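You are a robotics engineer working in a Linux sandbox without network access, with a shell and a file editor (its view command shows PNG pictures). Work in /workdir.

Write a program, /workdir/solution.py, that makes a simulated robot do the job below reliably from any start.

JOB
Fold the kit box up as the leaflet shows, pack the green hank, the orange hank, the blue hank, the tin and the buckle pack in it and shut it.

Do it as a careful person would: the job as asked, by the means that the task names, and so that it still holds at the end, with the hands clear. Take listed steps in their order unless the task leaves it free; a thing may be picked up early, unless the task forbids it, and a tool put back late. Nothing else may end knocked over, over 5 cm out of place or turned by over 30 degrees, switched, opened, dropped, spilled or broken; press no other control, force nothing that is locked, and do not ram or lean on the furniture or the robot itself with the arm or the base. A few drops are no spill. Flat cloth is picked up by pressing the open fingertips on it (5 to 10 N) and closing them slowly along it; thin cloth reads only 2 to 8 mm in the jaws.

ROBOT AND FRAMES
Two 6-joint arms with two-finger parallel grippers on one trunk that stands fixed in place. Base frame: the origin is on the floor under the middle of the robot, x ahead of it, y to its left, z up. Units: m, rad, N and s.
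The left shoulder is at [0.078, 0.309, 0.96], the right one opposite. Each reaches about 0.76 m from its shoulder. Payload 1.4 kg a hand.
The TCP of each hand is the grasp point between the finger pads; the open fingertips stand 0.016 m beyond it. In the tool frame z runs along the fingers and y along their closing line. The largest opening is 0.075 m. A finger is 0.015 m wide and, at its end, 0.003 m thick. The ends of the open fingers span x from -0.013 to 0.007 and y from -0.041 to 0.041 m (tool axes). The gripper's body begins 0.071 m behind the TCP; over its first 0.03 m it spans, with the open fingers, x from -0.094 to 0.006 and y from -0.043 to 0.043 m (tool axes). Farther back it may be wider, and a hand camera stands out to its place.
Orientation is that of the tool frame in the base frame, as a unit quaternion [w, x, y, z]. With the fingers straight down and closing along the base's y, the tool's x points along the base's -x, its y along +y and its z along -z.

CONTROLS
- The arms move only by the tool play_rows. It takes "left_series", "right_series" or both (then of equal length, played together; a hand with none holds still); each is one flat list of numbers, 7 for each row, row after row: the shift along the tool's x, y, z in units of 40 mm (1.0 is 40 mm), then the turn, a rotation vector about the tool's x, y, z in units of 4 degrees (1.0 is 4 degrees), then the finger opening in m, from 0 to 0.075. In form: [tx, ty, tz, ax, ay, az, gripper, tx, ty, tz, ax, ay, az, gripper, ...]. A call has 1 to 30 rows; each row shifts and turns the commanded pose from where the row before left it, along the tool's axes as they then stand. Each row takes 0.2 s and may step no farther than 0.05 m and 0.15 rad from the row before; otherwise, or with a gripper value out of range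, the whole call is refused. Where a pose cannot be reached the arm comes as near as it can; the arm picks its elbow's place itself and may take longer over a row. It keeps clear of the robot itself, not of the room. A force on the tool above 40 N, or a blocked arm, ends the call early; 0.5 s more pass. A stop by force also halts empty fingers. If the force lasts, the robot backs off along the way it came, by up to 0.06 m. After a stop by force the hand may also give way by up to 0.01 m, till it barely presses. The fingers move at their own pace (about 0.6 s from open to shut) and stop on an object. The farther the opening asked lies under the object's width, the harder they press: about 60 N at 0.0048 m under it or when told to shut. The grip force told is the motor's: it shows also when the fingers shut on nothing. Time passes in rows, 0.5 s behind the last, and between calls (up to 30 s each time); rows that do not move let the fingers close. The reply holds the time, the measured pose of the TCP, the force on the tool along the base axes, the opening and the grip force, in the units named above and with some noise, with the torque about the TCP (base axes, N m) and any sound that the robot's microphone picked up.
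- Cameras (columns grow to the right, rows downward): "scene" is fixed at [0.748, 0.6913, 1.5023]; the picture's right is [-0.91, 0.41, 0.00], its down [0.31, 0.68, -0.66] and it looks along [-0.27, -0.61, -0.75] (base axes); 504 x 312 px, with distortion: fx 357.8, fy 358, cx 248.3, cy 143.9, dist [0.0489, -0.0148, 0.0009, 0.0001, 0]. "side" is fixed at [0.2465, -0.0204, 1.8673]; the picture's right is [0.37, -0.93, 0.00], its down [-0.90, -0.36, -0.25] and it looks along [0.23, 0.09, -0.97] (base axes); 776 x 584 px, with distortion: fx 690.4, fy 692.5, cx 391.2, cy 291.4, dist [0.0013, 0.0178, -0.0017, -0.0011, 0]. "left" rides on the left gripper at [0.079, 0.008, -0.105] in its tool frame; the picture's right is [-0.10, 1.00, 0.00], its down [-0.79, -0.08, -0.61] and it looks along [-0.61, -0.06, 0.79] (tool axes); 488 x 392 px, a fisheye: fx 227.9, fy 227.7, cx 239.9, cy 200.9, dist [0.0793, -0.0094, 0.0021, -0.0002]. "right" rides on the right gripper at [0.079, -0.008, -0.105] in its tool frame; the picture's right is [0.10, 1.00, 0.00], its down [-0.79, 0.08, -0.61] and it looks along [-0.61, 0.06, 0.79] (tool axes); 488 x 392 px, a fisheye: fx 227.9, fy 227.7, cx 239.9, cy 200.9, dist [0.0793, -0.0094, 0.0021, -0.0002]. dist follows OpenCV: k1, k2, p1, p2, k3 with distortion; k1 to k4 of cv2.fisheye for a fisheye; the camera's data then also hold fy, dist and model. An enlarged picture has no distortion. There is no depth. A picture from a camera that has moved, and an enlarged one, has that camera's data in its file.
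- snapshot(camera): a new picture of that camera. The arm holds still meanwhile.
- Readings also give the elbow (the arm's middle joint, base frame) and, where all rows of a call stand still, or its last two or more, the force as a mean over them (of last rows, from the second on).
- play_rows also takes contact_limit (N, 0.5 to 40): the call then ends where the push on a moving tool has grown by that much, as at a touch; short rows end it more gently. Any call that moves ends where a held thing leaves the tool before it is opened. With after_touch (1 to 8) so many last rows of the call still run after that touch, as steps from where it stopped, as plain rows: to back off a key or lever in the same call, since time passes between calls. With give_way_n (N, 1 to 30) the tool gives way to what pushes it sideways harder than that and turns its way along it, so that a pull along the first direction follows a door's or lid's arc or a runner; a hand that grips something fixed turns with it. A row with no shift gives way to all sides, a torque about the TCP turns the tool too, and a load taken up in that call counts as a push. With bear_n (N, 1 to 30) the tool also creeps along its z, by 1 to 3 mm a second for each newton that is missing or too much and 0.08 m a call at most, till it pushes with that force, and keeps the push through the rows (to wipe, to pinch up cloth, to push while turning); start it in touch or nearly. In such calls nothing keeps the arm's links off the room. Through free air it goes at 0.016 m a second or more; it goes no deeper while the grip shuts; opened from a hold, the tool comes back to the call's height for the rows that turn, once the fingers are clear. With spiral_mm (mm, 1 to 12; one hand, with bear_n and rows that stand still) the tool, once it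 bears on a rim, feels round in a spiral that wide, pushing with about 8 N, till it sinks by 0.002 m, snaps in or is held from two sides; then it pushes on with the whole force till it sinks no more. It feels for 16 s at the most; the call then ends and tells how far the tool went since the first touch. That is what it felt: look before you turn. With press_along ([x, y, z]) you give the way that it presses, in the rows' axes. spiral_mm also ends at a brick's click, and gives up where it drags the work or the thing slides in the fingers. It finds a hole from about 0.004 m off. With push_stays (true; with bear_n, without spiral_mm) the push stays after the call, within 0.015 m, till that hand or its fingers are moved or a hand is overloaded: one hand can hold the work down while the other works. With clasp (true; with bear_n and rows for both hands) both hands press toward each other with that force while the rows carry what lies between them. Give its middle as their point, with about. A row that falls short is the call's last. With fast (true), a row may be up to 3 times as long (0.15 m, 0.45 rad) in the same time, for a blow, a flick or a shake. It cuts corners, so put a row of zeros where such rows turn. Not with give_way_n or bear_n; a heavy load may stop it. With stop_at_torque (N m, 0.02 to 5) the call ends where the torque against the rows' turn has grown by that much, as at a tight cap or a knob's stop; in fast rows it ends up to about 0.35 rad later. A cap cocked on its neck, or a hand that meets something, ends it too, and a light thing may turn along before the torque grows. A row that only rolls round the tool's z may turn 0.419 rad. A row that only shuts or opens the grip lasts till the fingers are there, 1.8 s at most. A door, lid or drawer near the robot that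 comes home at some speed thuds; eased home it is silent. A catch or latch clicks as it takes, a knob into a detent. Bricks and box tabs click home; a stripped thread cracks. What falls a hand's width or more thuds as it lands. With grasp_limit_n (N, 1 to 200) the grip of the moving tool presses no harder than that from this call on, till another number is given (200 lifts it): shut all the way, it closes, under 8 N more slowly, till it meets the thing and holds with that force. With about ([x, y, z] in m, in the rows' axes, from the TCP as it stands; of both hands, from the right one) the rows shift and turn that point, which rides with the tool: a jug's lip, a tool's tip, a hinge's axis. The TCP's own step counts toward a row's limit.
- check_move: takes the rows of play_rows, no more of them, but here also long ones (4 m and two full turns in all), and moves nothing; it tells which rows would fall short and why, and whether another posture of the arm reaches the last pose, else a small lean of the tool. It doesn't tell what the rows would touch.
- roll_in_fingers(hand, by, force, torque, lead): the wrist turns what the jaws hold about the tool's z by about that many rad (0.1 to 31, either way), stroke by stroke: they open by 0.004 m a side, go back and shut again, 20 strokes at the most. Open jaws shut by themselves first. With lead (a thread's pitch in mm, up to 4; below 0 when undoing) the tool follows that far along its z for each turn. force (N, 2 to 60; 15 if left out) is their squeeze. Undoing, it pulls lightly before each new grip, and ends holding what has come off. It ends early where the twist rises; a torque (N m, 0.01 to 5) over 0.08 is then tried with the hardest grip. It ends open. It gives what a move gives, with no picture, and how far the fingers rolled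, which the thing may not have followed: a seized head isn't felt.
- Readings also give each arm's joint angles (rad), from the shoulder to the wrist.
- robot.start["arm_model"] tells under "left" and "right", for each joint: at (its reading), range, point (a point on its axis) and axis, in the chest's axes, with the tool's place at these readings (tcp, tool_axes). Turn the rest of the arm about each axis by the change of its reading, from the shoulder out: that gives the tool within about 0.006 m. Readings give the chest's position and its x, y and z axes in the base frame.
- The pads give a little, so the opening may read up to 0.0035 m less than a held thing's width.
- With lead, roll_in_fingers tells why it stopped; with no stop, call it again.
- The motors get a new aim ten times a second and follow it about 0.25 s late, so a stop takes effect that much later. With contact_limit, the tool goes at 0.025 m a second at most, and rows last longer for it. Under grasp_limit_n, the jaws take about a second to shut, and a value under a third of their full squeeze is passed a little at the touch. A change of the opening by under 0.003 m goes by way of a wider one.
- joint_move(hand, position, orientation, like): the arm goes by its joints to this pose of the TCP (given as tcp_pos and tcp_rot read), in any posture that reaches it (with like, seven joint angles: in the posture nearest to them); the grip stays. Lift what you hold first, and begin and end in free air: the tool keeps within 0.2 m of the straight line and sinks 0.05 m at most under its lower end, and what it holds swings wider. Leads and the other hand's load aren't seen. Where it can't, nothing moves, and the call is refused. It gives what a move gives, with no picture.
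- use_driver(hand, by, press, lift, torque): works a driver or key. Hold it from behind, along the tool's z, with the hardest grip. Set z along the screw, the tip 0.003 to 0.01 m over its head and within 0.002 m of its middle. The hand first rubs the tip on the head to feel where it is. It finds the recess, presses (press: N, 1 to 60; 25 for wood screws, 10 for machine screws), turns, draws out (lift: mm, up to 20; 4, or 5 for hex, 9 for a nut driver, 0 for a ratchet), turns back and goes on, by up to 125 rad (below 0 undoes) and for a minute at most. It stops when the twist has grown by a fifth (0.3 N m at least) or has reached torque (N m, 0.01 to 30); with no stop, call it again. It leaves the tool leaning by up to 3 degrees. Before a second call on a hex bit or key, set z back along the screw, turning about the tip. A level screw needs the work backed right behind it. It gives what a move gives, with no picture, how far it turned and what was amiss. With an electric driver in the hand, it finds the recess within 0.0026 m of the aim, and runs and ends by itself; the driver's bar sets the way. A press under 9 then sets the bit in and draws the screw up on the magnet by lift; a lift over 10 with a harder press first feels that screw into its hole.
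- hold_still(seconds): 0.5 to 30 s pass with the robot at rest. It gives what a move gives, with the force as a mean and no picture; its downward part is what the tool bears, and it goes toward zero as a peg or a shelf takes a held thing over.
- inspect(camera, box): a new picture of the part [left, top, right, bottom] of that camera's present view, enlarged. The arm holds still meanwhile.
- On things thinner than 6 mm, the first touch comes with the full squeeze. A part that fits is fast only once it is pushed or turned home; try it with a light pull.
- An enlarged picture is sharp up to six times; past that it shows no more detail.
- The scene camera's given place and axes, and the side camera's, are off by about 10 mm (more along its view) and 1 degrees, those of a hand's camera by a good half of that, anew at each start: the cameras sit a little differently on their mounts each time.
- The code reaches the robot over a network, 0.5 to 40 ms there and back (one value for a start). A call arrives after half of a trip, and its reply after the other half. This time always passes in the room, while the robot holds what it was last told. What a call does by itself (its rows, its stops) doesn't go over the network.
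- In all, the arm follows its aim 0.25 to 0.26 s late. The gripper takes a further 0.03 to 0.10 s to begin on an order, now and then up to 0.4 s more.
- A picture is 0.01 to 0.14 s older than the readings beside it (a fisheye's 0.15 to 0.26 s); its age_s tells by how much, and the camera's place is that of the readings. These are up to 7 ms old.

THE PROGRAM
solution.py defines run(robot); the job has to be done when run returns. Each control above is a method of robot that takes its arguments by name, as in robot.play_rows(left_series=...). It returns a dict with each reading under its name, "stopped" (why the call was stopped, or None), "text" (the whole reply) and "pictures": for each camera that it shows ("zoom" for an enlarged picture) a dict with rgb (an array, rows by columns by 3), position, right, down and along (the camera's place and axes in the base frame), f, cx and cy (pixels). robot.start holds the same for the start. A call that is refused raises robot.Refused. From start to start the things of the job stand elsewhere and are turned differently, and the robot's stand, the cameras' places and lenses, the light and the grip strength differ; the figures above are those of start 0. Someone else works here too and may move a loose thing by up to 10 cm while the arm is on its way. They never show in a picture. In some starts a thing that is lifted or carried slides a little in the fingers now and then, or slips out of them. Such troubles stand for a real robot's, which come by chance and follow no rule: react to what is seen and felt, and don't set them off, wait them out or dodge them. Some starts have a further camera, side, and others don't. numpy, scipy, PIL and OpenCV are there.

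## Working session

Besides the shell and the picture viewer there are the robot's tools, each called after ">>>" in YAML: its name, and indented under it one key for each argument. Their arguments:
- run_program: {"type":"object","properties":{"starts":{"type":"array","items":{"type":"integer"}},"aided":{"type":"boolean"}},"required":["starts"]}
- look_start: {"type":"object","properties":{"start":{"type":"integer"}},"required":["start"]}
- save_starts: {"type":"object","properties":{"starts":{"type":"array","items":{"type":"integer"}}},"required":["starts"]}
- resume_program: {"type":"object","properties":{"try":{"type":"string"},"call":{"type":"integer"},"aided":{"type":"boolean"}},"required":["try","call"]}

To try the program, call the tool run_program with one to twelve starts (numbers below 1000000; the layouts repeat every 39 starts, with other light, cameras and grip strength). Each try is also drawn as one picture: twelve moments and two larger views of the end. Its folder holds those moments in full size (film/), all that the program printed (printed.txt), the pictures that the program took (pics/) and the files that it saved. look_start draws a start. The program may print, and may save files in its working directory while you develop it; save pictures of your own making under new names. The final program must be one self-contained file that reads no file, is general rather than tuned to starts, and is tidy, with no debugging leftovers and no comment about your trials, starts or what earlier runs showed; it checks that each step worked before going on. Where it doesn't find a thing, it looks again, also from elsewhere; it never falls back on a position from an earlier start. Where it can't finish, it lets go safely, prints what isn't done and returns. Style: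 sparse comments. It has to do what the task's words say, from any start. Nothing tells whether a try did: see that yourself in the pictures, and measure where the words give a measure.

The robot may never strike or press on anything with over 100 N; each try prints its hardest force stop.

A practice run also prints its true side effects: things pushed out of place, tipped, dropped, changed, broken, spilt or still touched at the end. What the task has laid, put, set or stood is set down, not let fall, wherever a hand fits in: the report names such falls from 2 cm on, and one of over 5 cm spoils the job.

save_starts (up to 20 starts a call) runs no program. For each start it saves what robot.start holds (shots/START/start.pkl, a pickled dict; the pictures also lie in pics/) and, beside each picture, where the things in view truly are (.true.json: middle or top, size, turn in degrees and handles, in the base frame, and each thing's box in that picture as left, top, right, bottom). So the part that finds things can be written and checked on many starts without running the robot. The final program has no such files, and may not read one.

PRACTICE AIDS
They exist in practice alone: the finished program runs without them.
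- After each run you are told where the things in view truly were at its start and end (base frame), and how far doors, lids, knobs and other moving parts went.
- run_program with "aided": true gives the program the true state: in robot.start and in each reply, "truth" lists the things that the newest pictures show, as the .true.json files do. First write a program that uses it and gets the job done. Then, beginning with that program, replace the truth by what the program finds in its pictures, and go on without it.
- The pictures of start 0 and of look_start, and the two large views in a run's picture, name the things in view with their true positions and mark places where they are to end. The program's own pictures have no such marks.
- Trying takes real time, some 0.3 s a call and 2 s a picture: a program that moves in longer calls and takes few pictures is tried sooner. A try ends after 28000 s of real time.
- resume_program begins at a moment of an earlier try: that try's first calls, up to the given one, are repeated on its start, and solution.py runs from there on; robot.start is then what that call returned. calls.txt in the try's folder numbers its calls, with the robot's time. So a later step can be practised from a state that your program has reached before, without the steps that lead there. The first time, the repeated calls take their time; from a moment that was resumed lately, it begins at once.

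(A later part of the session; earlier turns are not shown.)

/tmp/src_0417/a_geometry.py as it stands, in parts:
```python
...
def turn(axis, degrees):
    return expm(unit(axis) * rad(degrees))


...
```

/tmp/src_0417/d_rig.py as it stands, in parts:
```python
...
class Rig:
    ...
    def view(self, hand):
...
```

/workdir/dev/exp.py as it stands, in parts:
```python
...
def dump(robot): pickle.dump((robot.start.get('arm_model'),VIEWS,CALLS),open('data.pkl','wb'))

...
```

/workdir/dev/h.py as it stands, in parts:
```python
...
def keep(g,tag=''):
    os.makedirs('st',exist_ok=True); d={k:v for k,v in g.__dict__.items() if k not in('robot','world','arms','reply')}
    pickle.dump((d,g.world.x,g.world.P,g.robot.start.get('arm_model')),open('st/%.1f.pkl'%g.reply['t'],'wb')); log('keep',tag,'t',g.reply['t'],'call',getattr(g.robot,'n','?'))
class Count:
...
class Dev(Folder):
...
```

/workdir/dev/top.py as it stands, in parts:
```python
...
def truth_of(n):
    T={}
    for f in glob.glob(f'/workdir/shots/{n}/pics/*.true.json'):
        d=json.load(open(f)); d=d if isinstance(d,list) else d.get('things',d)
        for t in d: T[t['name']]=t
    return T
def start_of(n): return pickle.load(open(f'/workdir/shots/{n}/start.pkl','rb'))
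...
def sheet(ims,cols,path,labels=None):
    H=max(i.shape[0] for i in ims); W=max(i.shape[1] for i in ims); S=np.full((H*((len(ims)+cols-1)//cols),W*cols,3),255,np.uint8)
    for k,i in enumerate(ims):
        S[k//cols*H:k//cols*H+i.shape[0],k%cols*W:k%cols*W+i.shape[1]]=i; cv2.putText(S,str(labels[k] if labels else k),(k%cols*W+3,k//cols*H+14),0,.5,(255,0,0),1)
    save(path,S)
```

```bash
cd /workdir; sed -n 300,600p src/f_fold.py
```

```text
            (E, a), (F, b) = places[panel.parent], places[name]
            backing, bending = E @ mm([s * 143, end * 70, 3 + gap]) + a, F @ mm([s * 143, end * 121, -gap]) + b
            tool = axes(-tilt[:, 2], flip * (bending - backing))
            width = min(OPEN, abs(tool[:, 1] @ (bending - backing)))
            return fingertip((backing + bending) / 2, tool, width, offset=tool @ [-0.003, 0, -0.011])

        first, last = key(angles[name], 17 + abs(sideways) / 7), key(30, 15)
        return [backed(first, 0.045), first, *(key(ear, 8) for ear in (20, 45, 70)), last, backed(last, 0.04)]

    def sweep_keys(self, name, flip, outward, sideways):
        """The inner finger sweeps an ear round; then the pair pinches it against the side."""
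        (R, t), angles, panel = self.world.frame(), self.world.angles(), PANELS[name]
        s, end = np.sign(panel.outline[0])

        def key(ear, side, radius, width, share):
            E, shift = fold({panel.parent: side, name: ear}, R, t)[name]
            tool = R @ turn(EX, -end * outward * share) @ turn(EY, sideways) @ axes(-EZ, flip * s * EX)
            body = 8 * abs(np.sin(rad(ear))) + 7 * max(0, np.cos(rad(ear)))
            point = E @ mm([s * 122, end * (78.3 + radius), -body]) + shift
            return fingertip(point, tool, width / 1000, offset=-flip * tool[:, 1] * width / 2000)

        sweep = [(50, 90, 45, 50, 0.9), (75, 87, 42, 58, 0.7), (100, 85, 42, 60, 0.45), (125, 85, 42, 52, 0.2),
                 (150, 85, 42, 34, 0), (178, 87, 42, 0, 0)]
        keys = [key(min(angles[name], 60) - 25, angles[panel.parent], 47, 30, 1), *(key(*row) for row in sweep)]
        keys += [key(140, 89, 38, 29, 0), key(105, 89, 36, 40, 0), key(78, 88, 36, 44, 0)]
        return [raised(keys[0], 0.055), *keys, raised(keys[-1], 0.055)]

    def at_ear(self, name, keys):
        sign = 1 if "front" in name else -1
        spots = [(0, y) for y in ((165, 110, 60) if sign > 0 else (-110, -60))]
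        plans = [Plan(abs(sideways) / 20 + outward / 40, hand, partial(keys, name, flip, outward, sideways))
                 for hand in HANDS for flip in (1, -1) for outward in (0, 18, 35)
                 for sideways in (0, -10, 10, -20, 20, -28, 28)]
        plan = self.assisted(plans, self.blocks(name, PANELS[name].parent), spots, f"the {name}")
        log(name, plan.hand, plan.keys.args[1:])
        return plan.hand, plan.keys()

    def fold_ear(self, name):
        side = PANELS[name].parent
        hand, keys = self.at_ear(name, self.twist_keys)
        with self.touching(hand):
            self.move(hand, keys[1:5], 0.1, 0.7, rest=2, grasp_limit_n=15)
            self.trace("twist", hand)
            self.move(hand, keys[5:], 0.15, 0.7)
        self.world.expect(name, 32, 12)
        self.world.expect(side, self.world.angles()[side], 3)
        self.trace("twisted", hand)
        hand, keys = self.at_ear(name, self.sweep_keys)
        with self.touching(hand):
            self.move(hand, keys[1:-4], 0.1, rest=8, grasp_limit_n=15)
            self.trace("ear", hand)
            self.move(hand, keys[-4:], 0.12, rest=2)
        self.world.expect(name, 86, 12)
        self.world.expect(side, self.world.angles()[side], 3)
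        self.trace("ear done", hand)

    def chain(self, x, front, top, inner, reach, depth=0):
        """A point on the inner wall (mm), with the front wall's three creases at these angles."""
        E, t = fold({"front wall": front, "wall top": top, "inner wall": inner}, *self.world.frame())["inner wall"]
        return E @ mm([x, -141.4 - reach, depth]) + t

    def across(self, point, slope, flip, lean, width, finger=0, force=(0, 0)):
        """A key for a hand that points toward the lid and down by slope; finger 1 is the one nearer to the lid."""
        R, a = self.world.frame()[0], rad(slope)
        closing = R @ [0, np.sin(a), np.cos(a)]
        tool = turn(closing, lean) @ axes(R @ [0, np.cos(a), -np.sin(a)], closing * flip)
        return fingertip(point, tool, width / 1000, R @ [0, *force], closing * finger * width / 2000)

    def lift_keys(self, x, flip, lean, slope):
        """The hand pinches the inner wall and draws the front wall up by it."""
        def key(front, total, width):
            return self.across(self.chain(x, front, (total - front) / 4, (total - front) * 0.75, 30, 1.5),
                               total, flip, lean, width)

        first, last = key(0, slope, 56), key(42, 72, 50)
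        keys = [key(front, slope + (95 - slope) * min(1, front / 50), 0) for front in range(0, 91, 15)]
        return [backed(first, 0.06), first, *keys, key(60, 85, 0), key(42, 72, 0), last, backed(last, 0.05)]

    def front_plans(self, keys, slopes, places=(0, -25, 25)):
        return [Plan(abs(lean) / 30 + abs(x) / 40 + i / 2, hand, partial(keys, x, flip, lean, slope))
                for hand in HANDS for flip in (1, -1) for lean in (0, -15, 15, -28, 28) for x in places
                for i, slope in enumerate(slopes)]

    def lift_front(self):
        spots = [(x, y) for y in (15, 30) for x in (0, -45, 45)]
        plan = self.assisted(self.front_plans(self.lift_keys, (52, 60)), self.blocks(*FRONT), spots, "the front wall")
        hand, keys = plan.hand, plan.keys()
        log("lift", hand, plan.keys.args)
        self.move(hand, keys[1:3], 0.08, rest=4, grasp_limit_n=40)
        self.trace("pinched", None)
        self.move(hand, keys[3:5], 0.06)
        self.trace("lift", None)
        self.move(hand, keys[5:9], 0.08, rest=5)
        self.trace("lift", None)
        self.move(hand, [*keys[9:-1], *keys[-2:]], 0.1, rest=2)
        self.world.loosen(0.004, 1.2)
        for name, angle, spread in zip(FRONT, (38, 4, 15), (12, 3, 12)):
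            self.world.expect(name, angle, spread)
        self.look(hand)
        self.trace("lifted", hand)

    def roll_keys(self, x, flip, lean, slope):
        """One finger rolls the inner wall over the ears; then the pair pinches it home."""
        front, top, inner = (self.world.angles()[name] for name in FRONT)

        def key(point, slope, width, force=(0, 0)):
            return self.across(point, slope, flip, lean, width, 1, force)

        first = key(self.chain(x, front, top, inner, 30, -22), slope, 30)
        keys = [backed(first, 0.04), first]
        keys += [key(self.chain(x, f, top, inner + 4 * k, 35, -3), slope + (68 - slope) * k / 2, 30 + 12 * k, (2 * k, 0))
                 for k, f in enumerate(np.linspace(front, 88, 3))]
        path = [(-50, 82, 72, 62, (4, -6)), (-41, 62, 78, 72, (0, -12)), (-44, 44, 84, 72, (-4, -14)),
                (-52, 32, 90, 66, (-8, -10))]
        return keys + [key(self.at(x, y, z), *rest) for y, z, *rest in path]

    def pinch_key(self, x, flip, lean, width, force):
        return self.across(self.at(x, -78, 28), 90, flip, lean, width, 0, (0, -force))

    def ridge_plans(self, places):
        """Plans to press on the front wall's top, best with the fingertips' width across it."""
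        def keys(x, R, force):
            pressed = fingertip(self.at(x, -77, 57), R, force=-EZ * force)
            return [raised(pressed, 0.03), pressed]

        across = self.world.frame()[0][:, 1]
        return [Plan(lean / 30 + 1.5 * abs(R[:, 1] @ across), hand, partial(keys, x, R, 27 - lean / 8))
                for x in places for lean, R in STANCES for hand in HANDS]

    def roll_front(self):
        pressers, plans = self.partners(self.ridge_plans((-75, 75))), []
        for plan, Q in self.ranked(self.front_plans(self.roll_keys, (55, 65), (-55, 55)), self.blocks(*FRONT)):
            cost, presser = self.partner(plan.hand, Q[:, -1:], pressers)
            if presser:
                plans.append(plan._replace(cost=plan.cost / 2 + cost, stroke=presser))
        spots = [(x, y) for y in (25, 45, 65) for x in (0, -45, 45)]
        plan = self.assisted(plans, self.blocks(*FRONT), spots, "the front wall")
        hand, keys, presser = plan.hand, plan.keys(), plan.stroke
        log("roll", hand, plan.keys.args, plan.cost, presser.cost, presser.keys.args)
        pinch = partial(self.pinch_key, *plan.keys.args[:3])
        for part in (keys[1:5], *([k] for k in keys[5:])):
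            self.move(hand, part, 0.06, grasp_limit_n=200)
            self.trace("roll", hand)
        self.move(hand, [pinch(45, 15), pinch(30, 15), pinch(0, 15)], rest=5)
        self.trace("pinch", hand)
        self.move(hand, [pinch(0, 2)])
        for name in (*FRONT, "left side", "right side", "left front ear", "right front ear"):
            self.world.expect(name, 89, 1.5)
        self.let_go(presser.hand)
        self.world.loosen(0.004, 1.5)
        self.go({presser.hand: raised(presser.keys()[1], 0.05)})
        self.look(presser.hand)
        self.trace("above", None)
        return hand, pinch, presser

    def lid_point(self, x, back, lid, y, depth=0, panel="lid", **angles):
        E, t = fold({**self.world.angles(), "back wall": back, "lid": lid, **angles}, *self.world.frame())[panel]
        return E @ mm([x, y, depth]) + t

    def raise_keys(self, s, flip, lean):
        """The hand pinches a wing and draws the lid up by it, keeping it taut."""
        R, wing = self.world.frame()[0], "left wing" if s < 0 else "right wing"

        def key(back, width, pull=0.0):
            tool = R @ turn(EX, lean + back / 3) @ axes(-EZ, flip * EX)
            return fingertip(self.lid_point(s * 113, back, 0, 228, 1.5, wing), tool, width,
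                             R @ turn(EX, back) @ [0, pull, pull / 2])

        first, last = key(self.world.angles()["back wall"], 0.045), key(35, 0.04)
        keys = [key(back, 0.0, pull) for back, pull in ((20, 4), (40, 4), (55, 4), (70, 3), (50, 0), (35, 0))]
        return [backed(first, 0.05), first, first._replace(width=0.0), *keys, last, backed(last, 0.05)]

    def raise_lid(self):
        plans = [Plan(abs(lean + 10) / 30, hand, partial(self.raise_keys, s, flip, lean))
                 for hand in HANDS for s in (-1, 1) for flip in (1, -1) for lean in (5, -10, -25)]
        spots = [(0, -22), (-45, -22), (45, -22), (0, 10)]
        plan = self.assisted(plans, self.blocks(*LID), spots, "the lid")
        hand, keys = plan.hand, plan.keys()
        log("raise", hand, plan.keys.args)
        with self.touching(hand):
            self.move(hand, keys[1:3], rest=4, grasp_limit_n=40)
            self.move(hand, keys[3:7], 0.12, rest=10)
            self.trace("up", None)
            self.move(hand, keys[7:], 0.15, rest=2)
        self.world.expect("back wall", 25, 10)
        self.world.expect("lid", 0, 5)
        self.look(hand)

    def lid_key(self, x, R, total, force=2.0):
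        """The shut fingers on the lid, with the back wall upright."""
        point = self.lid_point(x, 90, total - 90, np.interp(total, (110, 150), (240, 199)))
        return fingertip(point, R, 0.0, self.world.frame()[0] @ turn(EX, total) @ EZ * force)

    def push_keys(self, x, R):
        """The shut fingers push the lid over from behind."""
        angles, B = self.world.angles(), self.world.frame()[0]
        start = angles["back wall"] + angles["lid"]

        def key(total, bend=25, gap=0.0, force=2.5):
            back = min(total - angles["lid"], 90)
            edge, tip = (self.lid_point(x, back, total - back, y, 0, "flap", flap=angles["flap"] + bend) for y in (288, 333))
            beside = abreast(edge + R[:, 2] * min(0.04, edge[2] - TABLE - 0.015), R, [edge, tip], B[:, 1]) + B[:, 1] * gap
            share = np.clip((total - 80) / 30, 0, 1)
            point = beside * (1 - share) + self.lid_point(x, back, total - back, 240) * share
            return fingertip(point, R, 0.0, B @ turn(EX, max(total, 60)) @ EZ * force)

        first = key(start, 0, 0.015, 0)
        keys = [raised(first, 0.06), first, *map(key, np.linspace(start, 110, 8))]
        return keys + [self.lid_key(x, R, total) for total in (124, 138, 156, 180)]

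    def tuck_keys(self, x, R, total=156):
        """The shut fingers hold the tray by its front wall; then they fold the flap in."""
        B = self.world.frame()[0]

        def on_flap(total, flap, gap=0):
            force = B @ turn(EX, total + flap) @ EZ * max(0, flap - 65) / 16
            return fingertip(self.lid_point(x, 90, total - 90, 313, -1 - gap, "flap", flap=flap), R, 0.0, force)

        def at(y, z, force=(0, 0)):
            return fingertip(self.at(x, y, z), R, 0.0, B @ [0, *force])

        keys = [at(-78, 57, (6, -18)), at(-80, 62), at(-135, 110), on_flap(total, 55, 20)]
        return keys + [*(on_flap(total, flap) for flap in (60, 85, 112)), at(-62, 68, (4, 0)), at(-90, 78), at(-130, 90)]

    def lid_plans(self):
        """One hand's way to hold the tray and tuck the flap, and the other's to push the lid over."""
        B, blocks, found = self.world.frame()[0], self.blocks(*LID), []
        tucks = [Plan(abs(lean - 33) / 30 + abs(x) / 100 + abs(way) / 80 + abs(np.sin(rad(yaw))), hand,
                      partial(self.tuck_keys, x, B @ upright(yaw, lean, turn(EZ, way) @ -EY)))
                 for hand in HANDS for x in (0, -30, 30) for lean in (25, 33, 42) for way in (0, -30, 30)
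                 for yaw in (0, -30, 30, 150, 180, 210)]
        for tuck, Q in itertools.islice(self.ranked(tucks, blocks), 12):
            hand, x = other(tuck.hand), tuck.keys.args[0]
            pushes = [Plan(2 * norm(B.T @ R[:, 2] - [0, -0.4, -0.9]) + abs(R[:, 1] @ B[:, 0]) + abs(shift) / 50,
                           hand, partial(self.push_keys, x + shift, R)) for _, R in STANCES for shift in (0, -25, 25)]
            for push, _ in itertools.islice(self.ranked(pushes, blocks, Q[:, [0] * 12 + [6, 7]]), 1):
                found.append((tuck, push))
            if len(found) == 2:
                break
        if not found:
            raise Trouble("no way to reach the lid with both hands")
        return min(found, key=lambda plans: sum(plan.cost for plan in plans))

    def press(self, plan):
        """Lands a hand softly on the first key of its plan."""
        pressed = plan.keys()[0]
        self.move(plan.hand, [raised(pressed, 0.008)], 0.15, rest=1)
        self.settle(plan.hand)
        self.move(plan.hand, [raised(pressed, 0), pressed])

    def lid_angle(self, hand):
        """The lid's slope, as told by the fingers that rest on it."""
        _, y, z = self.world.frame()[0].T @ (self.tip(hand) - self.at(0, 81.5, 54.5))
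        return deg(np.arctan2(z, y)) % 360

    def shut_lid(self):
        tuck, push = self.lid_plans()
        front, rear, on_lid = tuck.hand, push.hand, partial(self.lid_key, *push.keys.args)
        log("lid", front, tuck.cost, tuck.keys.args[0], push.cost, push.keys.args)
        self.go({front: raised(tuck.keys()[0], 0.06), rear: push.keys()[0]})
        self.look(rear)
        self.look(front)
        self.press(tuck)
        self.trace("hold", None)
        self.move(rear, push.keys()[1:-2], 0.1)
        self.trace("pushed", None)
        self.move(front, tuck.keys()[1:3], 0.15)
        self.move(rear, [on_lid(147), on_lid(156)], 0.06, rest=1)
        log(self.lid_angle(rear))
        self.trace("lower", None)
        keys = tuck.keys(self.lid_angle(rear))
        self.move(front, keys[3:5], 0.08)
        self.trace("touch", None)
        self.move(front, keys[5:7], 0.04, rest=1)
        self.trace("in", None)
        self.play({front: self.line(front, keys[7:8], 0.02), rear: self.line(rear, [on_lid(170, 5)], 0.02)})
        log(self.lid_angle(rear))
        self.trace("tucked", None)
        self.move(front, keys[8:])
        self.trace("out", None)
        self.move(rear, [on_lid(181, 10)], 0.04, rest=15)
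        log(self.lid_angle(rear))
        self.trace("pressed", None)
        self.let_go(rear)
        self.trace("done", None)
```

```bash
cd /workdir; cat dev/h.py; echo -----; cat dev/dry.py dev/mock.py dev/lg.sh dev/last.py dev/ld.py dev/top.py; echo ----; cat solution.py
```

```text
# development harness: logging, checkpoints
import sys,os,pickle,glob,time
exec(open('/workdir/dev/lib.py').read())
LOG=open('log.txt','a') if 'runs' in os.getcwd() else sys.stdout
def log(*a): print(*a,file=LOG,flush=True)
def save(path,rgb): cv2.imwrite(path,np.ascontiguousarray(rgb[...,::-1]))
def draw(c,places,k=1,col=(0,255,0)):
    im=cv2.resize(c['rgb'],None,fx=k,fy=k,interpolation=cv2.INTER_CUBIC)
    for n,(R,t) in places.items():
        P=np.c_[PANELS[n].outline,np.full(len(PANELS[n].outline),CARD/2)]@R.T+t
        Q=np.concatenate([np.linspace(a,b,8) for a,b in zip(P,np.roll(P,-1,0))])
        u=(project(c,Q)+.5)*k-.5
        cv2.polylines(im,[np.round(u*16).clip(-1e6,1e6).astype(np.int32)],True,col,1,cv2.LINE_AA,4)
    return im
def truth(g):
    T=g.reply.get('truth') or []
    return {t['name'][8:]:round(t['now']) for t in T if 'now' in t and t['name'].startswith('kit') and abs(t['now'])>.6},[(*t['centre'][:2],t['yaw'],t['tilt']) for t in T if t['name']=='kit box']
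f1=lambda v:' '.join('%.0f'%x for x in v)
def state(g,tag,hs=HANDS):
    R0,t0=g.world.frame(); out=['%.0f'%g.reply['t'],tag]; o=np.array([0,0,TIP])
    for h in hs:
        p,R=g.pose(h); a,B=g.world.tool(h,g.aim[h])
        out+=[h[0].upper(),'tip',f1(R0.T@(p+R@o-t0)*1e3),'| miss',f1(R0.T@(a+B@o-p-R@o)*1e3),'| F',f1(R0.T@np.array(g.reply[h+'_contact_force'])),'| w %.1f g %.0f'%(g.opening(h)*1e3,g.reply[h+'_grip_force'])]
    if os.path.exists('/workdir/JE'): out+=['je',deg(g.sent(hs[0])-g.q[hs[0]]).round(1)]
    out+=[l for l in g.reply['text'].split('\n') if not l.startswith(('left','right','chest','t:'))]
    if 'truth' in g.reply: out+=truth(g)
    log(*out)
def keep(g,tag=''):
    os.makedirs('st',exist_ok=True); d={k:v for k,v in g.__dict__.items() if k not in('robot','world','arms','reply')}
    pickle.dump((d,g.world.x,g.world.P,g.robot.start.get('arm_model')),open('st/%.1f.pkl'%g.reply['t'],'wb')); log('keep',tag,'t',g.reply['t'],'call',getattr(g.robot,'n','?'))
class Count:
    def __init__(s,robot,n): s.robot=robot; s.start=robot.start; s.Refused=robot.Refused; s.n=n; s.t=robot.start['t']
    def __getattr__(s,name):
        f=getattr(s.robot,name)
        def call(**k):
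            r=f(**k); s.n+=1; return r
        return call
def resume(robot,run,cls,n=0):
    f=min(glob.glob(f'/workdir/runs/{run}*/st/*.pkl'),key=lambda x:abs(float(os.path.basename(x)[:-4])-robot.start['t'])); log('from',f,robot.start['t'])
    d,x,P,m=pickle.load(open(f,'rb')); robot.start['arm_model']=m; robot.start.setdefault('chest position',[0,0,.96])
    g=cls(Count(robot,n)); g.__dict__.update(d); g.world.x,g.world.P=x,P; return g
NS=[0]
def show(g,v,k=1):
    NS[0]+=1; os.makedirs('my',exist_ok=True); save('my/%03d.png'%NS[0],draw(g.world.camera(v)[0],g.world.places(),k))
    pickle.dump((v,g.world.x,g.world.P,g.reply.get('truth')),open('my/%03d.pkl'%NS[0],'wb'))
def peek(g,at,half=50,cam='side'):
    c=pickle.load(open('/workdir/shots/%d/start.pkl'%int(os.getcwd().split('start')[-1].split('_')[0]),'rb'))['pictures'][cam]; R0,t0=g.world.frame()
    u=project(c,R0@mm(at)+t0); H,W=c['rgb'].shape[:2]; hy=half*H/W; x=np.clip(u[0],half,W-half); y=np.clip(u[1],hy,H-hy)
    z=g.robot.inspect(camera=cam,box=[int(x-half),int(y-hy),int(x+half),int(y+hy)])['pictures']['zoom']
    NS[0]+=1; os.makedirs('my',exist_ok=True); save('my/%03d.png'%NS[0],z['rgb'])
class Dev(Folder):
    def seen(s,v,m): show(s,v); log('  look',NS[0],v['hand'],'%.2f'%m,{k:round(a) for k,a in s.world.angles().items() if abs(a)>1},s.world.x[BOX:BOX+3]*[1e3,1e3,57.3])
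    def trace(s,tag,h,*a):
        if a and isinstance(a[0],Stroke): k=a[0]; log('  stroke',k.name,'flip',k.flip,'lean',k.lean,'tilt',k.tilt,'along',k.along,'pin %.1f shut %.1f'%(k.pin*1e3,k.shut*1e3))
        state(s,tag,[h] if h else HANDS)
def calib(g,b):
    w=g.world; w.x[BOX:BOX+3]=b
    for k,(p,yaw,pitch,roll) in enumerate([([.36,.2,.95],35,0,0),([.46,.17,.86],0,28,17),([.42,.16,.84],75,6,-17)]):
        g.go({h:Key(np.array(p)*[1,sg,1]+[0,.03,0],turn(EZ,-sg*yaw)@expm(rad([sg*roll,-pitch,0]))@DOWN,OPEN) for h,sg in zip(HANDS,(1,-1))})
        for h in HANDS:
            v=g.view(h); w.see_fingertips(v); g.seen(v,w.fit(v))
def zoomhand(g,h,box=(150,120,330,260)):
    z=g.robot.inspect(camera=h,box=list(box))['pictures']['zoom']; NS[0]+=1; os.makedirs('my',exist_ok=True); save('my/%03d.png'%NS[0],z['rgb'])
def spy(g,h,c,at,half=40):
    R0,t0=g.world.frame(); u=project(c,R0@mm(at)+t0); x=np.clip(u[0],half,488-half); y=np.clip(u[1],half*.7,392-half*.7); zoomhand(g,h,[int(x-half),int(y-half*.7),int(x+half),int(y+half*.7)])
def bk(g,tip,z,y,w=0.,F=(0,0,0)):
    R0,t0=g.world.frame(); return fingertip(R0@mm(tip)+t0,R0@axes(np.array(z,float),np.array(y,float)),w,R0@np.array(F,float))
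class Null:
    def __init__(s,r): s.start=r.start; s.Refused=r.Refused
    def __getattr__(s,n): return lambda **k:{**s.start,'stopped':None,'text':''}
def full(g,tag,cam='side'):
    r=g.robot.snapshot(camera=cam); NS[0]+=1; os.makedirs('my',exist_ok=True); save('my/%03d.png'%NS[0],r['pictures'][cam]['rgb'])
    if 'truth' in r: g.reply['truth']=r['truth']
    state(g,tag)
-----
import sys,os
exec(open('/workdir/solution.py').read()); exec(open('/workdir/dev/mock.py').read())
os.makedirs('/tmp/dry',exist_ok=True); os.chdir('/tmp/dry')
World.fit=lambda *a,**k:100; World.see_fingertips=lambda *a:None; full=lambda g,t,*a:state(g,t); show=peek=spy=zoomhand=lambda *a,**k:None
if len(sys.argv)>2:
    def resume(robot,run,cls,n=0):
        d,x,P,mod=pickle.load(open(glob.glob(f'/workdir/runs/{run}*/st/{sys.argv[2]}.pkl')[0],'rb'))
        g=cls(Count(robot,n)); g.__dict__.update(d); g.world.x,g.world.P=x,P; robot.g=g
        for h in HANDS: robot.pose[h]=g.arms[h].fk(g.sent(h))
        return g
m=Mock(int(sys.argv[1])); t=time.time(); run(m); print('t',m.t,'calls',m.n,'cpu',time.time()-t)
class Mock:
    class Refused(Exception): pass
    def __init__(s,n):
        s.start=pickle.load(open(f'/workdir/shots/{n}/start.pkl','rb')); s.t=0; s.n=0
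        s.arms={h:Arm(s.start['arm_model'][h],np.array(s.start['chest position'])) for h in HANDS}
        s.q={h:np.array(s.start[h+'_joint angles'])[JOINTS] for h in HANDS}; s.w={h:OPEN for h in HANDS}; s.pose={}; s.g=None; s.wid=None
        for h in HANDS:
            s.pose[h]=np.array(s.start[h+'_tcp_pos']),Rotation.from_quat(np.roll(s.start[h+'_tcp_rot'],-1)).as_matrix()
    def reply(s):
        r={'t':s.t,'stopped':None,'text':''}
        for h in HANDS:
            q=s.g.aim[h] if s.g else s.q[h]; p,R=s.arms[h].fk(q)
            r.update({h+'_tcp_pos':p,h+'_tcp_rot':np.roll(Rotation.from_matrix(R).as_quat(),1),h+'_joint angles':np.insert(q,2,0),h+'_width':s.wid(h) if s.wid else s.w[h],h+'_grip_force':0,h+'_contact_force':[0,0,0]})
        return r
    def play_rows(s,**k):
        s.n+=1
        for h in HANDS:
            if h+'_series' not in k: continue
            rows=np.reshape(k[h+'_series'],(-1,7)); assert len(rows)<=30; f=3 if k.get('fast') else 1
            for r in rows:
                assert norm(r[:3])*.04<=.05*f and norm(r[3:6])*rad(4)<=.15*f and 0<=r[6]<=.075,r
                p,R=s.pose[h]; s.pose[h]=p+R@r[:3]*.04,R@expm(r[3:6]*rad(4)); s.w[h]=r[6]
                q,room=s.arms[h].ik(*s.pose[h]); s.q[h]=q[0]; L=s.arms[h].limits
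                if (q<L[:,0]-.01).any() or (q>L[:,1]+.01).any(): print('LIMIT',h,q)
        s.t+=.5+.2*len(rows); return s.reply()
    def hold_still(s,seconds): s.t+=seconds; return s.reply()
    def snapshot(s,camera):
        c=dict(s.start['pictures'][camera]); c['rgb']=c['rgb']*0; return {**s.reply(),'pictures':{camera:c}}
    def check_move(s,**k): return {'text':'every row is in reach'}
    def joint_move(s,hand,position,orientation,like=None):
        s.pose[hand]=np.array(position),Rotation.from_quat(np.roll(orientation,-1)).as_matrix(); s.t+=1; return s.reply()
#!/bin/bash
# compact log of the last (or given) run; X = regex of creases to drop
d=$(ls -d /workdir/runs/$1* | tail -1); echo $d
grep -v "${V:-  look}" $d/log.txt | sed "s/'//g; s/right /R/g; s/left /L/g; s/front /f/g; s/back /b/g; s/[A-Za-z ]*: -\?1[,}] \?//g" | sed -E "s/[A-Za-z ]*(${X:-zzz}): -?[0-9]+,? ?//g" | cut -c1-${W:-250}
import sys,glob,os; sys.path.insert(0,'/workdir/dev')
from base import *
a=sys.argv[1:]; d=sorted(glob.glob('/workdir/runs/'+os.environ.get('R','')+'*'))[-1]; print(d)
if os.path.exists(d+'/log.txt') and not os.environ.get('Q'): print(open(d+'/log.txt').read()[-7000:])
f=sorted(glob.glob(d+'/my/*.png'))
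if a: f=eval('f[%s]'%a[0])
if os.path.exists('/workdir/pics/a.png'): os.remove('/workdir/pics/a.png')
if f: sheet([cv2.imread(x)[...,::-1] for x in f],int(a[1]) if len(a)>1 else 4,'/workdir/pics/a.png',float(a[2]) if len(a)>2 else 1)
import sys,os
exec(open('/workdir/dev/h.py').read()); exec(open('/workdir/dev/mock.py').read())
def load(run,t,start=10):
    d,x,P,mod=pickle.load(open(glob.glob(f'/workdir/runs/{run}*/st/{t}.pkl')[0],'rb'))
    m=Mock(start); g=Dev(Count(m,0)); g.__dict__.update(d); g.world.x,g.world.P=x,P; m.g=g
    for h in HANDS: m.pose[h]=g.arms[h].fk(g.sent(h))
    return g
import sys,json
exec(open('/workdir/dev/h.py').read())
def truth_of(n):
    T={}
    for f in glob.glob(f'/workdir/shots/{n}/pics/*.true.json'):
        d=json.load(open(f)); d=d if isinstance(d,list) else d.get('things',d)
        for t in d: T[t['name']]=t
    return T
def start_of(n): return pickle.load(open(f'/workdir/shots/{n}/start.pkl','rb'))
def ortho(c,z=TABLE,res=.004):
    X,Y=np.meshgrid(np.arange(.95,.05,-res),np.arange(.75,-.75,-res),indexing='ij'); P=np.stack([X,Y,X*0+z],-1)
    u=project(c,P); u[(P-c['position'])@c['along']<.02]=-9; return sample(c['rgb'],u)
def sheet(ims,cols,path,labels=None):
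    H=max(i.shape[0] for i in ims); W=max(i.shape[1] for i in ims); S=np.full((H*((len(ims)+cols-1)//cols),W*cols,3),255,np.uint8)
    for k,i in enumerate(ims):
        S[k//cols*H:k//cols*H+i.shape[0],k%cols*W:k%cols*W+i.shape[1]]=i; cv2.putText(S,str(labels[k] if labels else k),(k%cols*W+3,k//cols*H+14),0,.5,(255,0,0),1)
    save(path,S)
----
exec(open('/workdir/dev/h.py').read())
class D(Dev):
    def trace(s,tag,h,*a):
        full(s,tag,'scene'); show(s,s.view('right')); keep(s)
def run(robot):
    g=resume(robot,'073',D,361)
    try:
        g.let_go('right'); g.shut_lid(); g.wait(20); g.trace('later',None)
    except Trouble as e: log(e)
```

```bash
cd /workdir; cat dev/lib.py; cat > /tmp/a.py <<'E'
exec(open('/workdir/dev/top.py').read())
T=truth_of(10)
for k,v in T.items():
    if 'now' not in v: print(k,{a:b for a,b in v.items() if a not in('box','name')})
names=set()
for n in range(39):
    T=truth_of(n); names|=set(T)
    b=T['kit box']; s=start_of(n)
    l=[v for k,v in T.items() if 'leaflet' in k]
    print(n,np.round(b['centre'][:2],2),b['yaw'],[(np.round(x['centre'],2).tolist(),x.get('yaw')) for x in l],list(s['pictures']))
print(names)
E
python3 /tmp/a.py
```

```text
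import glob
for _f in sorted(glob.glob('/workdir/src/*.py')): exec(compile(open(_f).read(),_f,'exec'))
np.set_printoptions(precision=3, suppress=True, linewidth=200)
kit box {'centre': [0.41, -0.068, 0.741], 'size': [0.203, 0.163, 0.003], 'yaw': 4.0, 'tilt': 0, 'foot_top_z': [0.74, 0.743]}
green hank {'centre': [0.61, -0.254, 0.75], 'size': [0.093, 0.028, 0.02], 'yaw': 169.0, 'tilt': 0, 'foot_top_z': [0.74, 0.76]}
kit box inside {'top': [0.41, -0.066, 0.743], 'size': [0.176, 0.126], 'yaw': 4.0}
orange hank {'centre': [0.394, -0.451, 0.75], 'size': [0.093, 0.028, 0.02], 'yaw': 175.0, 'tilt': 0, 'foot_top_z': [0.74, 0.76]}
blue hank {'centre': [0.473, 0.386, 0.75], 'size': [0.093, 0.028, 0.02], 'yaw': 14.0, 'tilt': 0, 'foot_top_z': [0.74, 0.76]}
tin {'centre': [0.353, -0.39, 0.749], 'size': [0.041, 0.041, 0.018], 'yaw': 160.0, 'tilt': 0, 'foot_top_z': [0.74, 0.758]}
buckle pack {'centre': [0.289, 0.377, 0.749], 'size': [0.052, 0.036, 0.018], 'yaw': -29.0, 'tilt': 0, 'foot_top_z': [0.74, 0.758]}
cord end fuser plug {'centre': [0.28, 0.553, 0.83], 'size': [0.036, 0.04, 0.043], 'yaw': 180.0, 'tilt': 90, 'foot_top_z': [0.81, 0.85]}
cord end fuser cord {'centre': [0.279, 0.641, 0.76], 'corners': [[0.281, 0.564, 0.779], [0.281, 0.563, 0.786], [0.26, 0.74, 0.77], [0.26, 0.74, 0.77]], 'top_z': 0.8}
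0 [ 0.48 -0.03] 5.0 [] ['scene', 'right', 'left', 'side']
1 [0.51 0.04] 19.0 [] ['scene', 'right', 'left', 'side']
2 [ 0.5  -0.03] -14.0 [] ['scene', 'right', 'left', 'side']
3 [ 0.45 -0.04] 2.0 [] ['scene', 'right', 'left', 'side']
4 [0.46 0.02] 27.0 [] ['scene', 'right', 'left', 'side']
5 [ 0.46 -0.01] 32.0 [] ['scene', 'right', 'left', 'side']
6 [0.3 0. ] 163.0 [] ['scene', 'right', 'left', 'side']
7 [0.38 0.02] 31.0 [] ['scene', 'right', 'left', 'side']
8 [ 0.46 -0.06] 10.0 [] ['scene', 'right', 'left', 'side']
9 [ 0.47 -0.1 ] -16.0 [] ['scene', 'right', 'left', 'side']
10 [ 0.41 -0.07] 4.0 [] ['scene', 'right', 'left', 'side']
11 [0.42 0.01] -23.0 [] ['scene', 'right', 'left', 'side']
12 [ 0.45 -0.14] 12.0 [] ['scene', 'right', 'left', 'side']
13 [0.39 0.07] -176.0 [] ['scene', 'right', 'left', 'side']
14 [0.42 0.  ] 27.0 [] ['scene', 'right', 'left', 'side']
15 [ 0.39 -0.07] -8.0 [] ['scene', 'right', 'left', 'side']
16 [ 0.4  -0.12] 26.0 [] ['scene', 'right', 'left', 'side']
17 [ 0.36 -0.15] 8.0 [] ['scene', 'right', 'left', 'side']
18 [ 0.47 -0.06] -26.0 [] ['scene', 'right', 'left', 'side']
19 [ 0.4  -0.03] -20.0 [] ['scene', 'right', 'left', 'side']
20 [0.45 0.01] 27.0 [] ['scene', 'right', 'left', 'side']
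21 [ 0.46 -0.04] -8.0 [] ['scene', 'right', 'left', 'side']
22 [ 0.4  -0.06] 18.0 [] ['scene', 'right', 'left', 'side']
23 [ 0.4  -0.07] -26.0 [] ['scene', 'right', 'left', 'side']
24 [ 0.3  -0.06] -21.0 [] ['scene', 'right', 'left', 'side']
25 [ 0.5  -0.09] 22.0 [] ['scene', 'right', 'left', 'side']
26 [0.31 0.04] 9.0 [] ['scene', 'right', 'left', 'side']
27 [0.46 0.  ] 13.0 [] ['scene', 'right', 'left', 'side']
28 [ 0.46 -0.1 ] 17.0 [] ['scene', 'right', 'left', 'side']
29 [0.45 0.02] 6.0 [] ['scene', 'right', 'left', 'side']
30 [ 0.36 -0.04] -28.0 [] ['scene', 'right', 'left', 'side']
31 [ 0.35 -0.06] -13.0 [] ['scene', 'right', 'left', 'side']
32 [0.5  0.06] -178.0 [] ['scene', 'right', 'left', 'side']
33 [ 0.49 -0.07] -19.0 [] ['scene', 'right', 'left', 'side']
34 [ 0.4  -0.01] 18.0 [] ['scene', 'right', 'left', 'side']
35 [0.36 0.08] -14.0 [] ['scene', 'right', 'left', 'side']
36 [0.48 0.11] 144.0 [] ['scene', 'right', 'left', 'side']
37 [0.3  0.04] -12.0 [] ['scene', 'right', 'left', 'side']
38 [ 0.44 -0.01] -4.0 [] ['scene', 'right', 'left', 'side']
{'cord end fuser', 'kit box right side', 'kit box', 'tin', 'cord end fuser cord', 'kit box wall top', 'charging pad plug', 'middle right parts cabinet drawer', 'kit box right lid wing', 'cord end fuser plug', 'kit box lid flap', 'kit box inner wall', 'kit box left back ear', 'kit box right front ear', 'orange hank', 'buckle pack', 'blue hank', 'kit box inside', 'kit box back wall', 'kit box right back ear', 'kit box front wall', 'kit box left side', 'top right parts cabinet drawer', 'kit box left lid wing', 'kit box left front ear', 'green hank', 'kit box lid'}
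```

```bash
cd /workdir; cat > /tmp/a.py <<'E'
exec(open('/workdir/dev/top.py').read())
ims=[];lab=[]
for n in (1,6,10,16,24,36):
    s=start_of(n); ims.append(s['pictures']['scene']['rgb']); lab.append(n)
sheet(ims,3,'/workdir/pics/a.png',lab)
ims=[]
for n in (1,6,10,16,24,36):
    s=start_of(n); ims.append(cv2.resize(s['pictures']['side']['rgb'],None,fx=.66,fy=.66,interpolation=cv2.INTER_AREA))
sheet(ims,3,'/workdir/pics/b.png',lab)
E
python3 /tmp/a.py
```

```text
(no output)
```

View /workdir/pics/a.png

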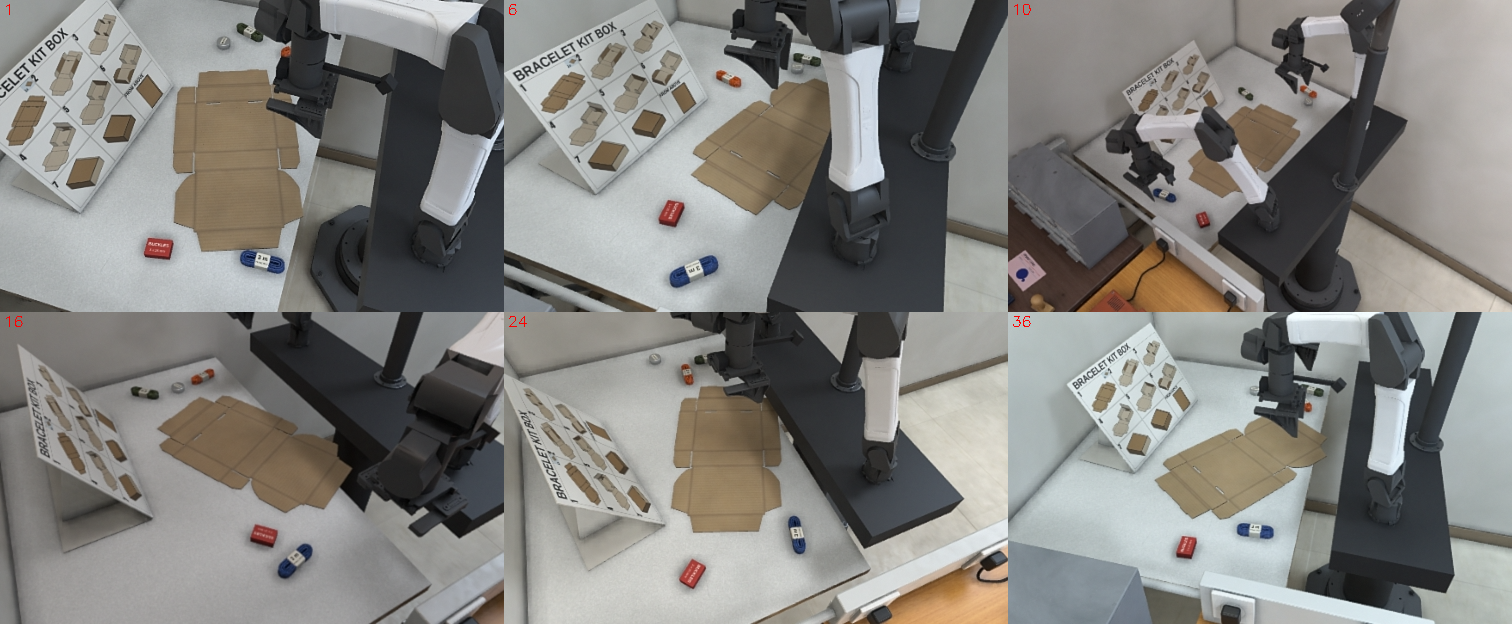

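View /workdir/pics/b.png

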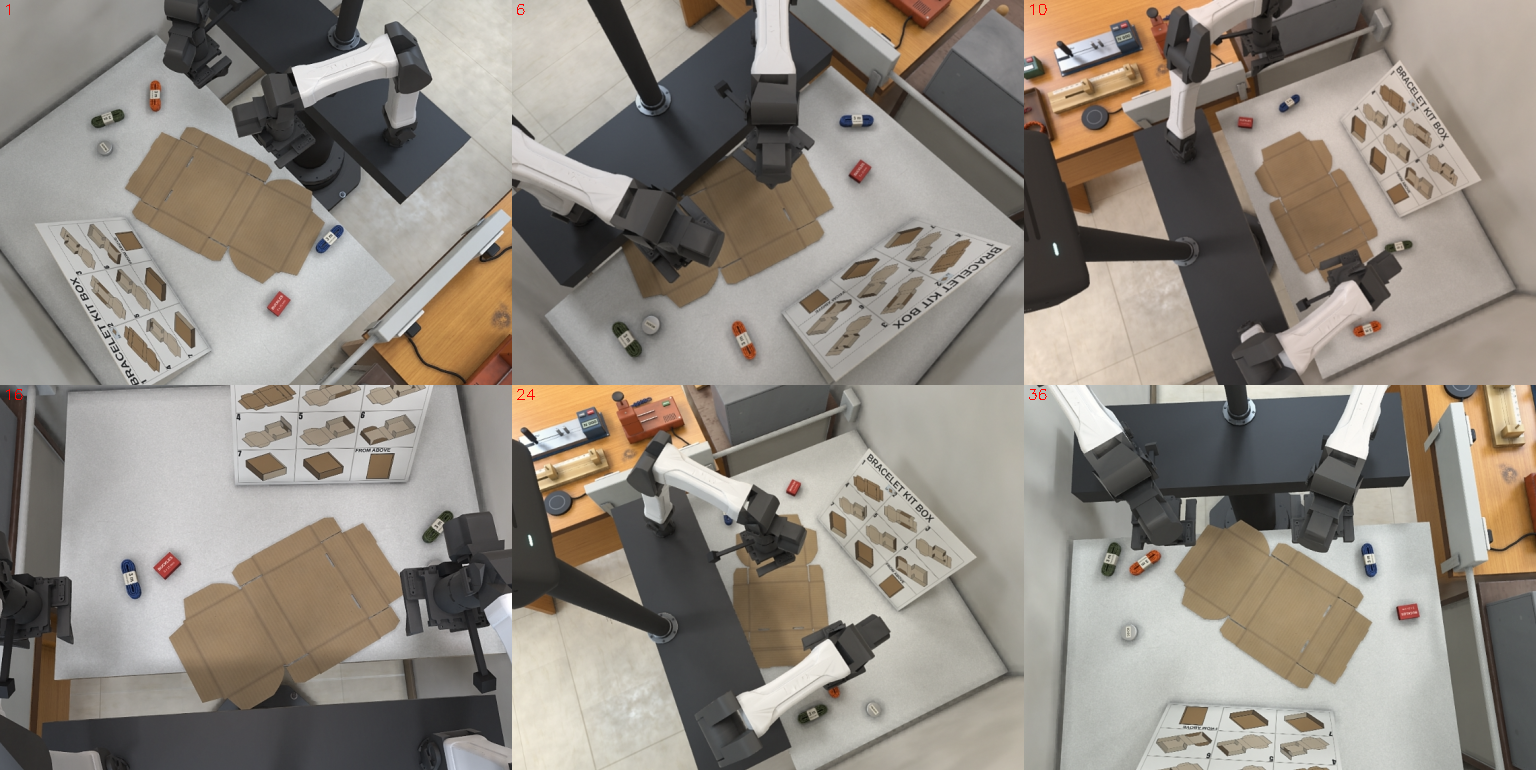

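```bash
cd /workdir; cat > solution.py <<'E'
exec(open('/workdir/dev/h.py').read())
def run(robot):
    g=Dev(Count(robot,0)); g.world.x[BOX:BOX+3]=[.45,0,0]; V=[]
    for p,yaw,pitch in [([.32,.33,1.0],0,-8),([.41,.28,1.0],10,38),([.38,.2,.98],40,8)]:
        g.go({h:Key(np.array(p)*[1,sg,1],turn(EZ,-sg*yaw)@turn(EY,-pitch)@DOWN,OPEN) for h,sg in zip(HANDS,(1,-1))})
        for h in HANDS: V.append(g.view(h))
    pickle.dump((V,{k:v for k,v in robot.start.items() if k!='pictures'}),open('views.pkl','wb')); keep(g)
E
python3 dev/dry.py 6; python3 dev/dry.py 1
```

```text
keep  t 5.300000000000001 call 9
t 5.300000000000001 calls 3 cpu 0.0881044864654541
keep  t 5.1000000000000005 call 9
t 5.1000000000000005 calls 3 cpu 0.08373332023620605
```

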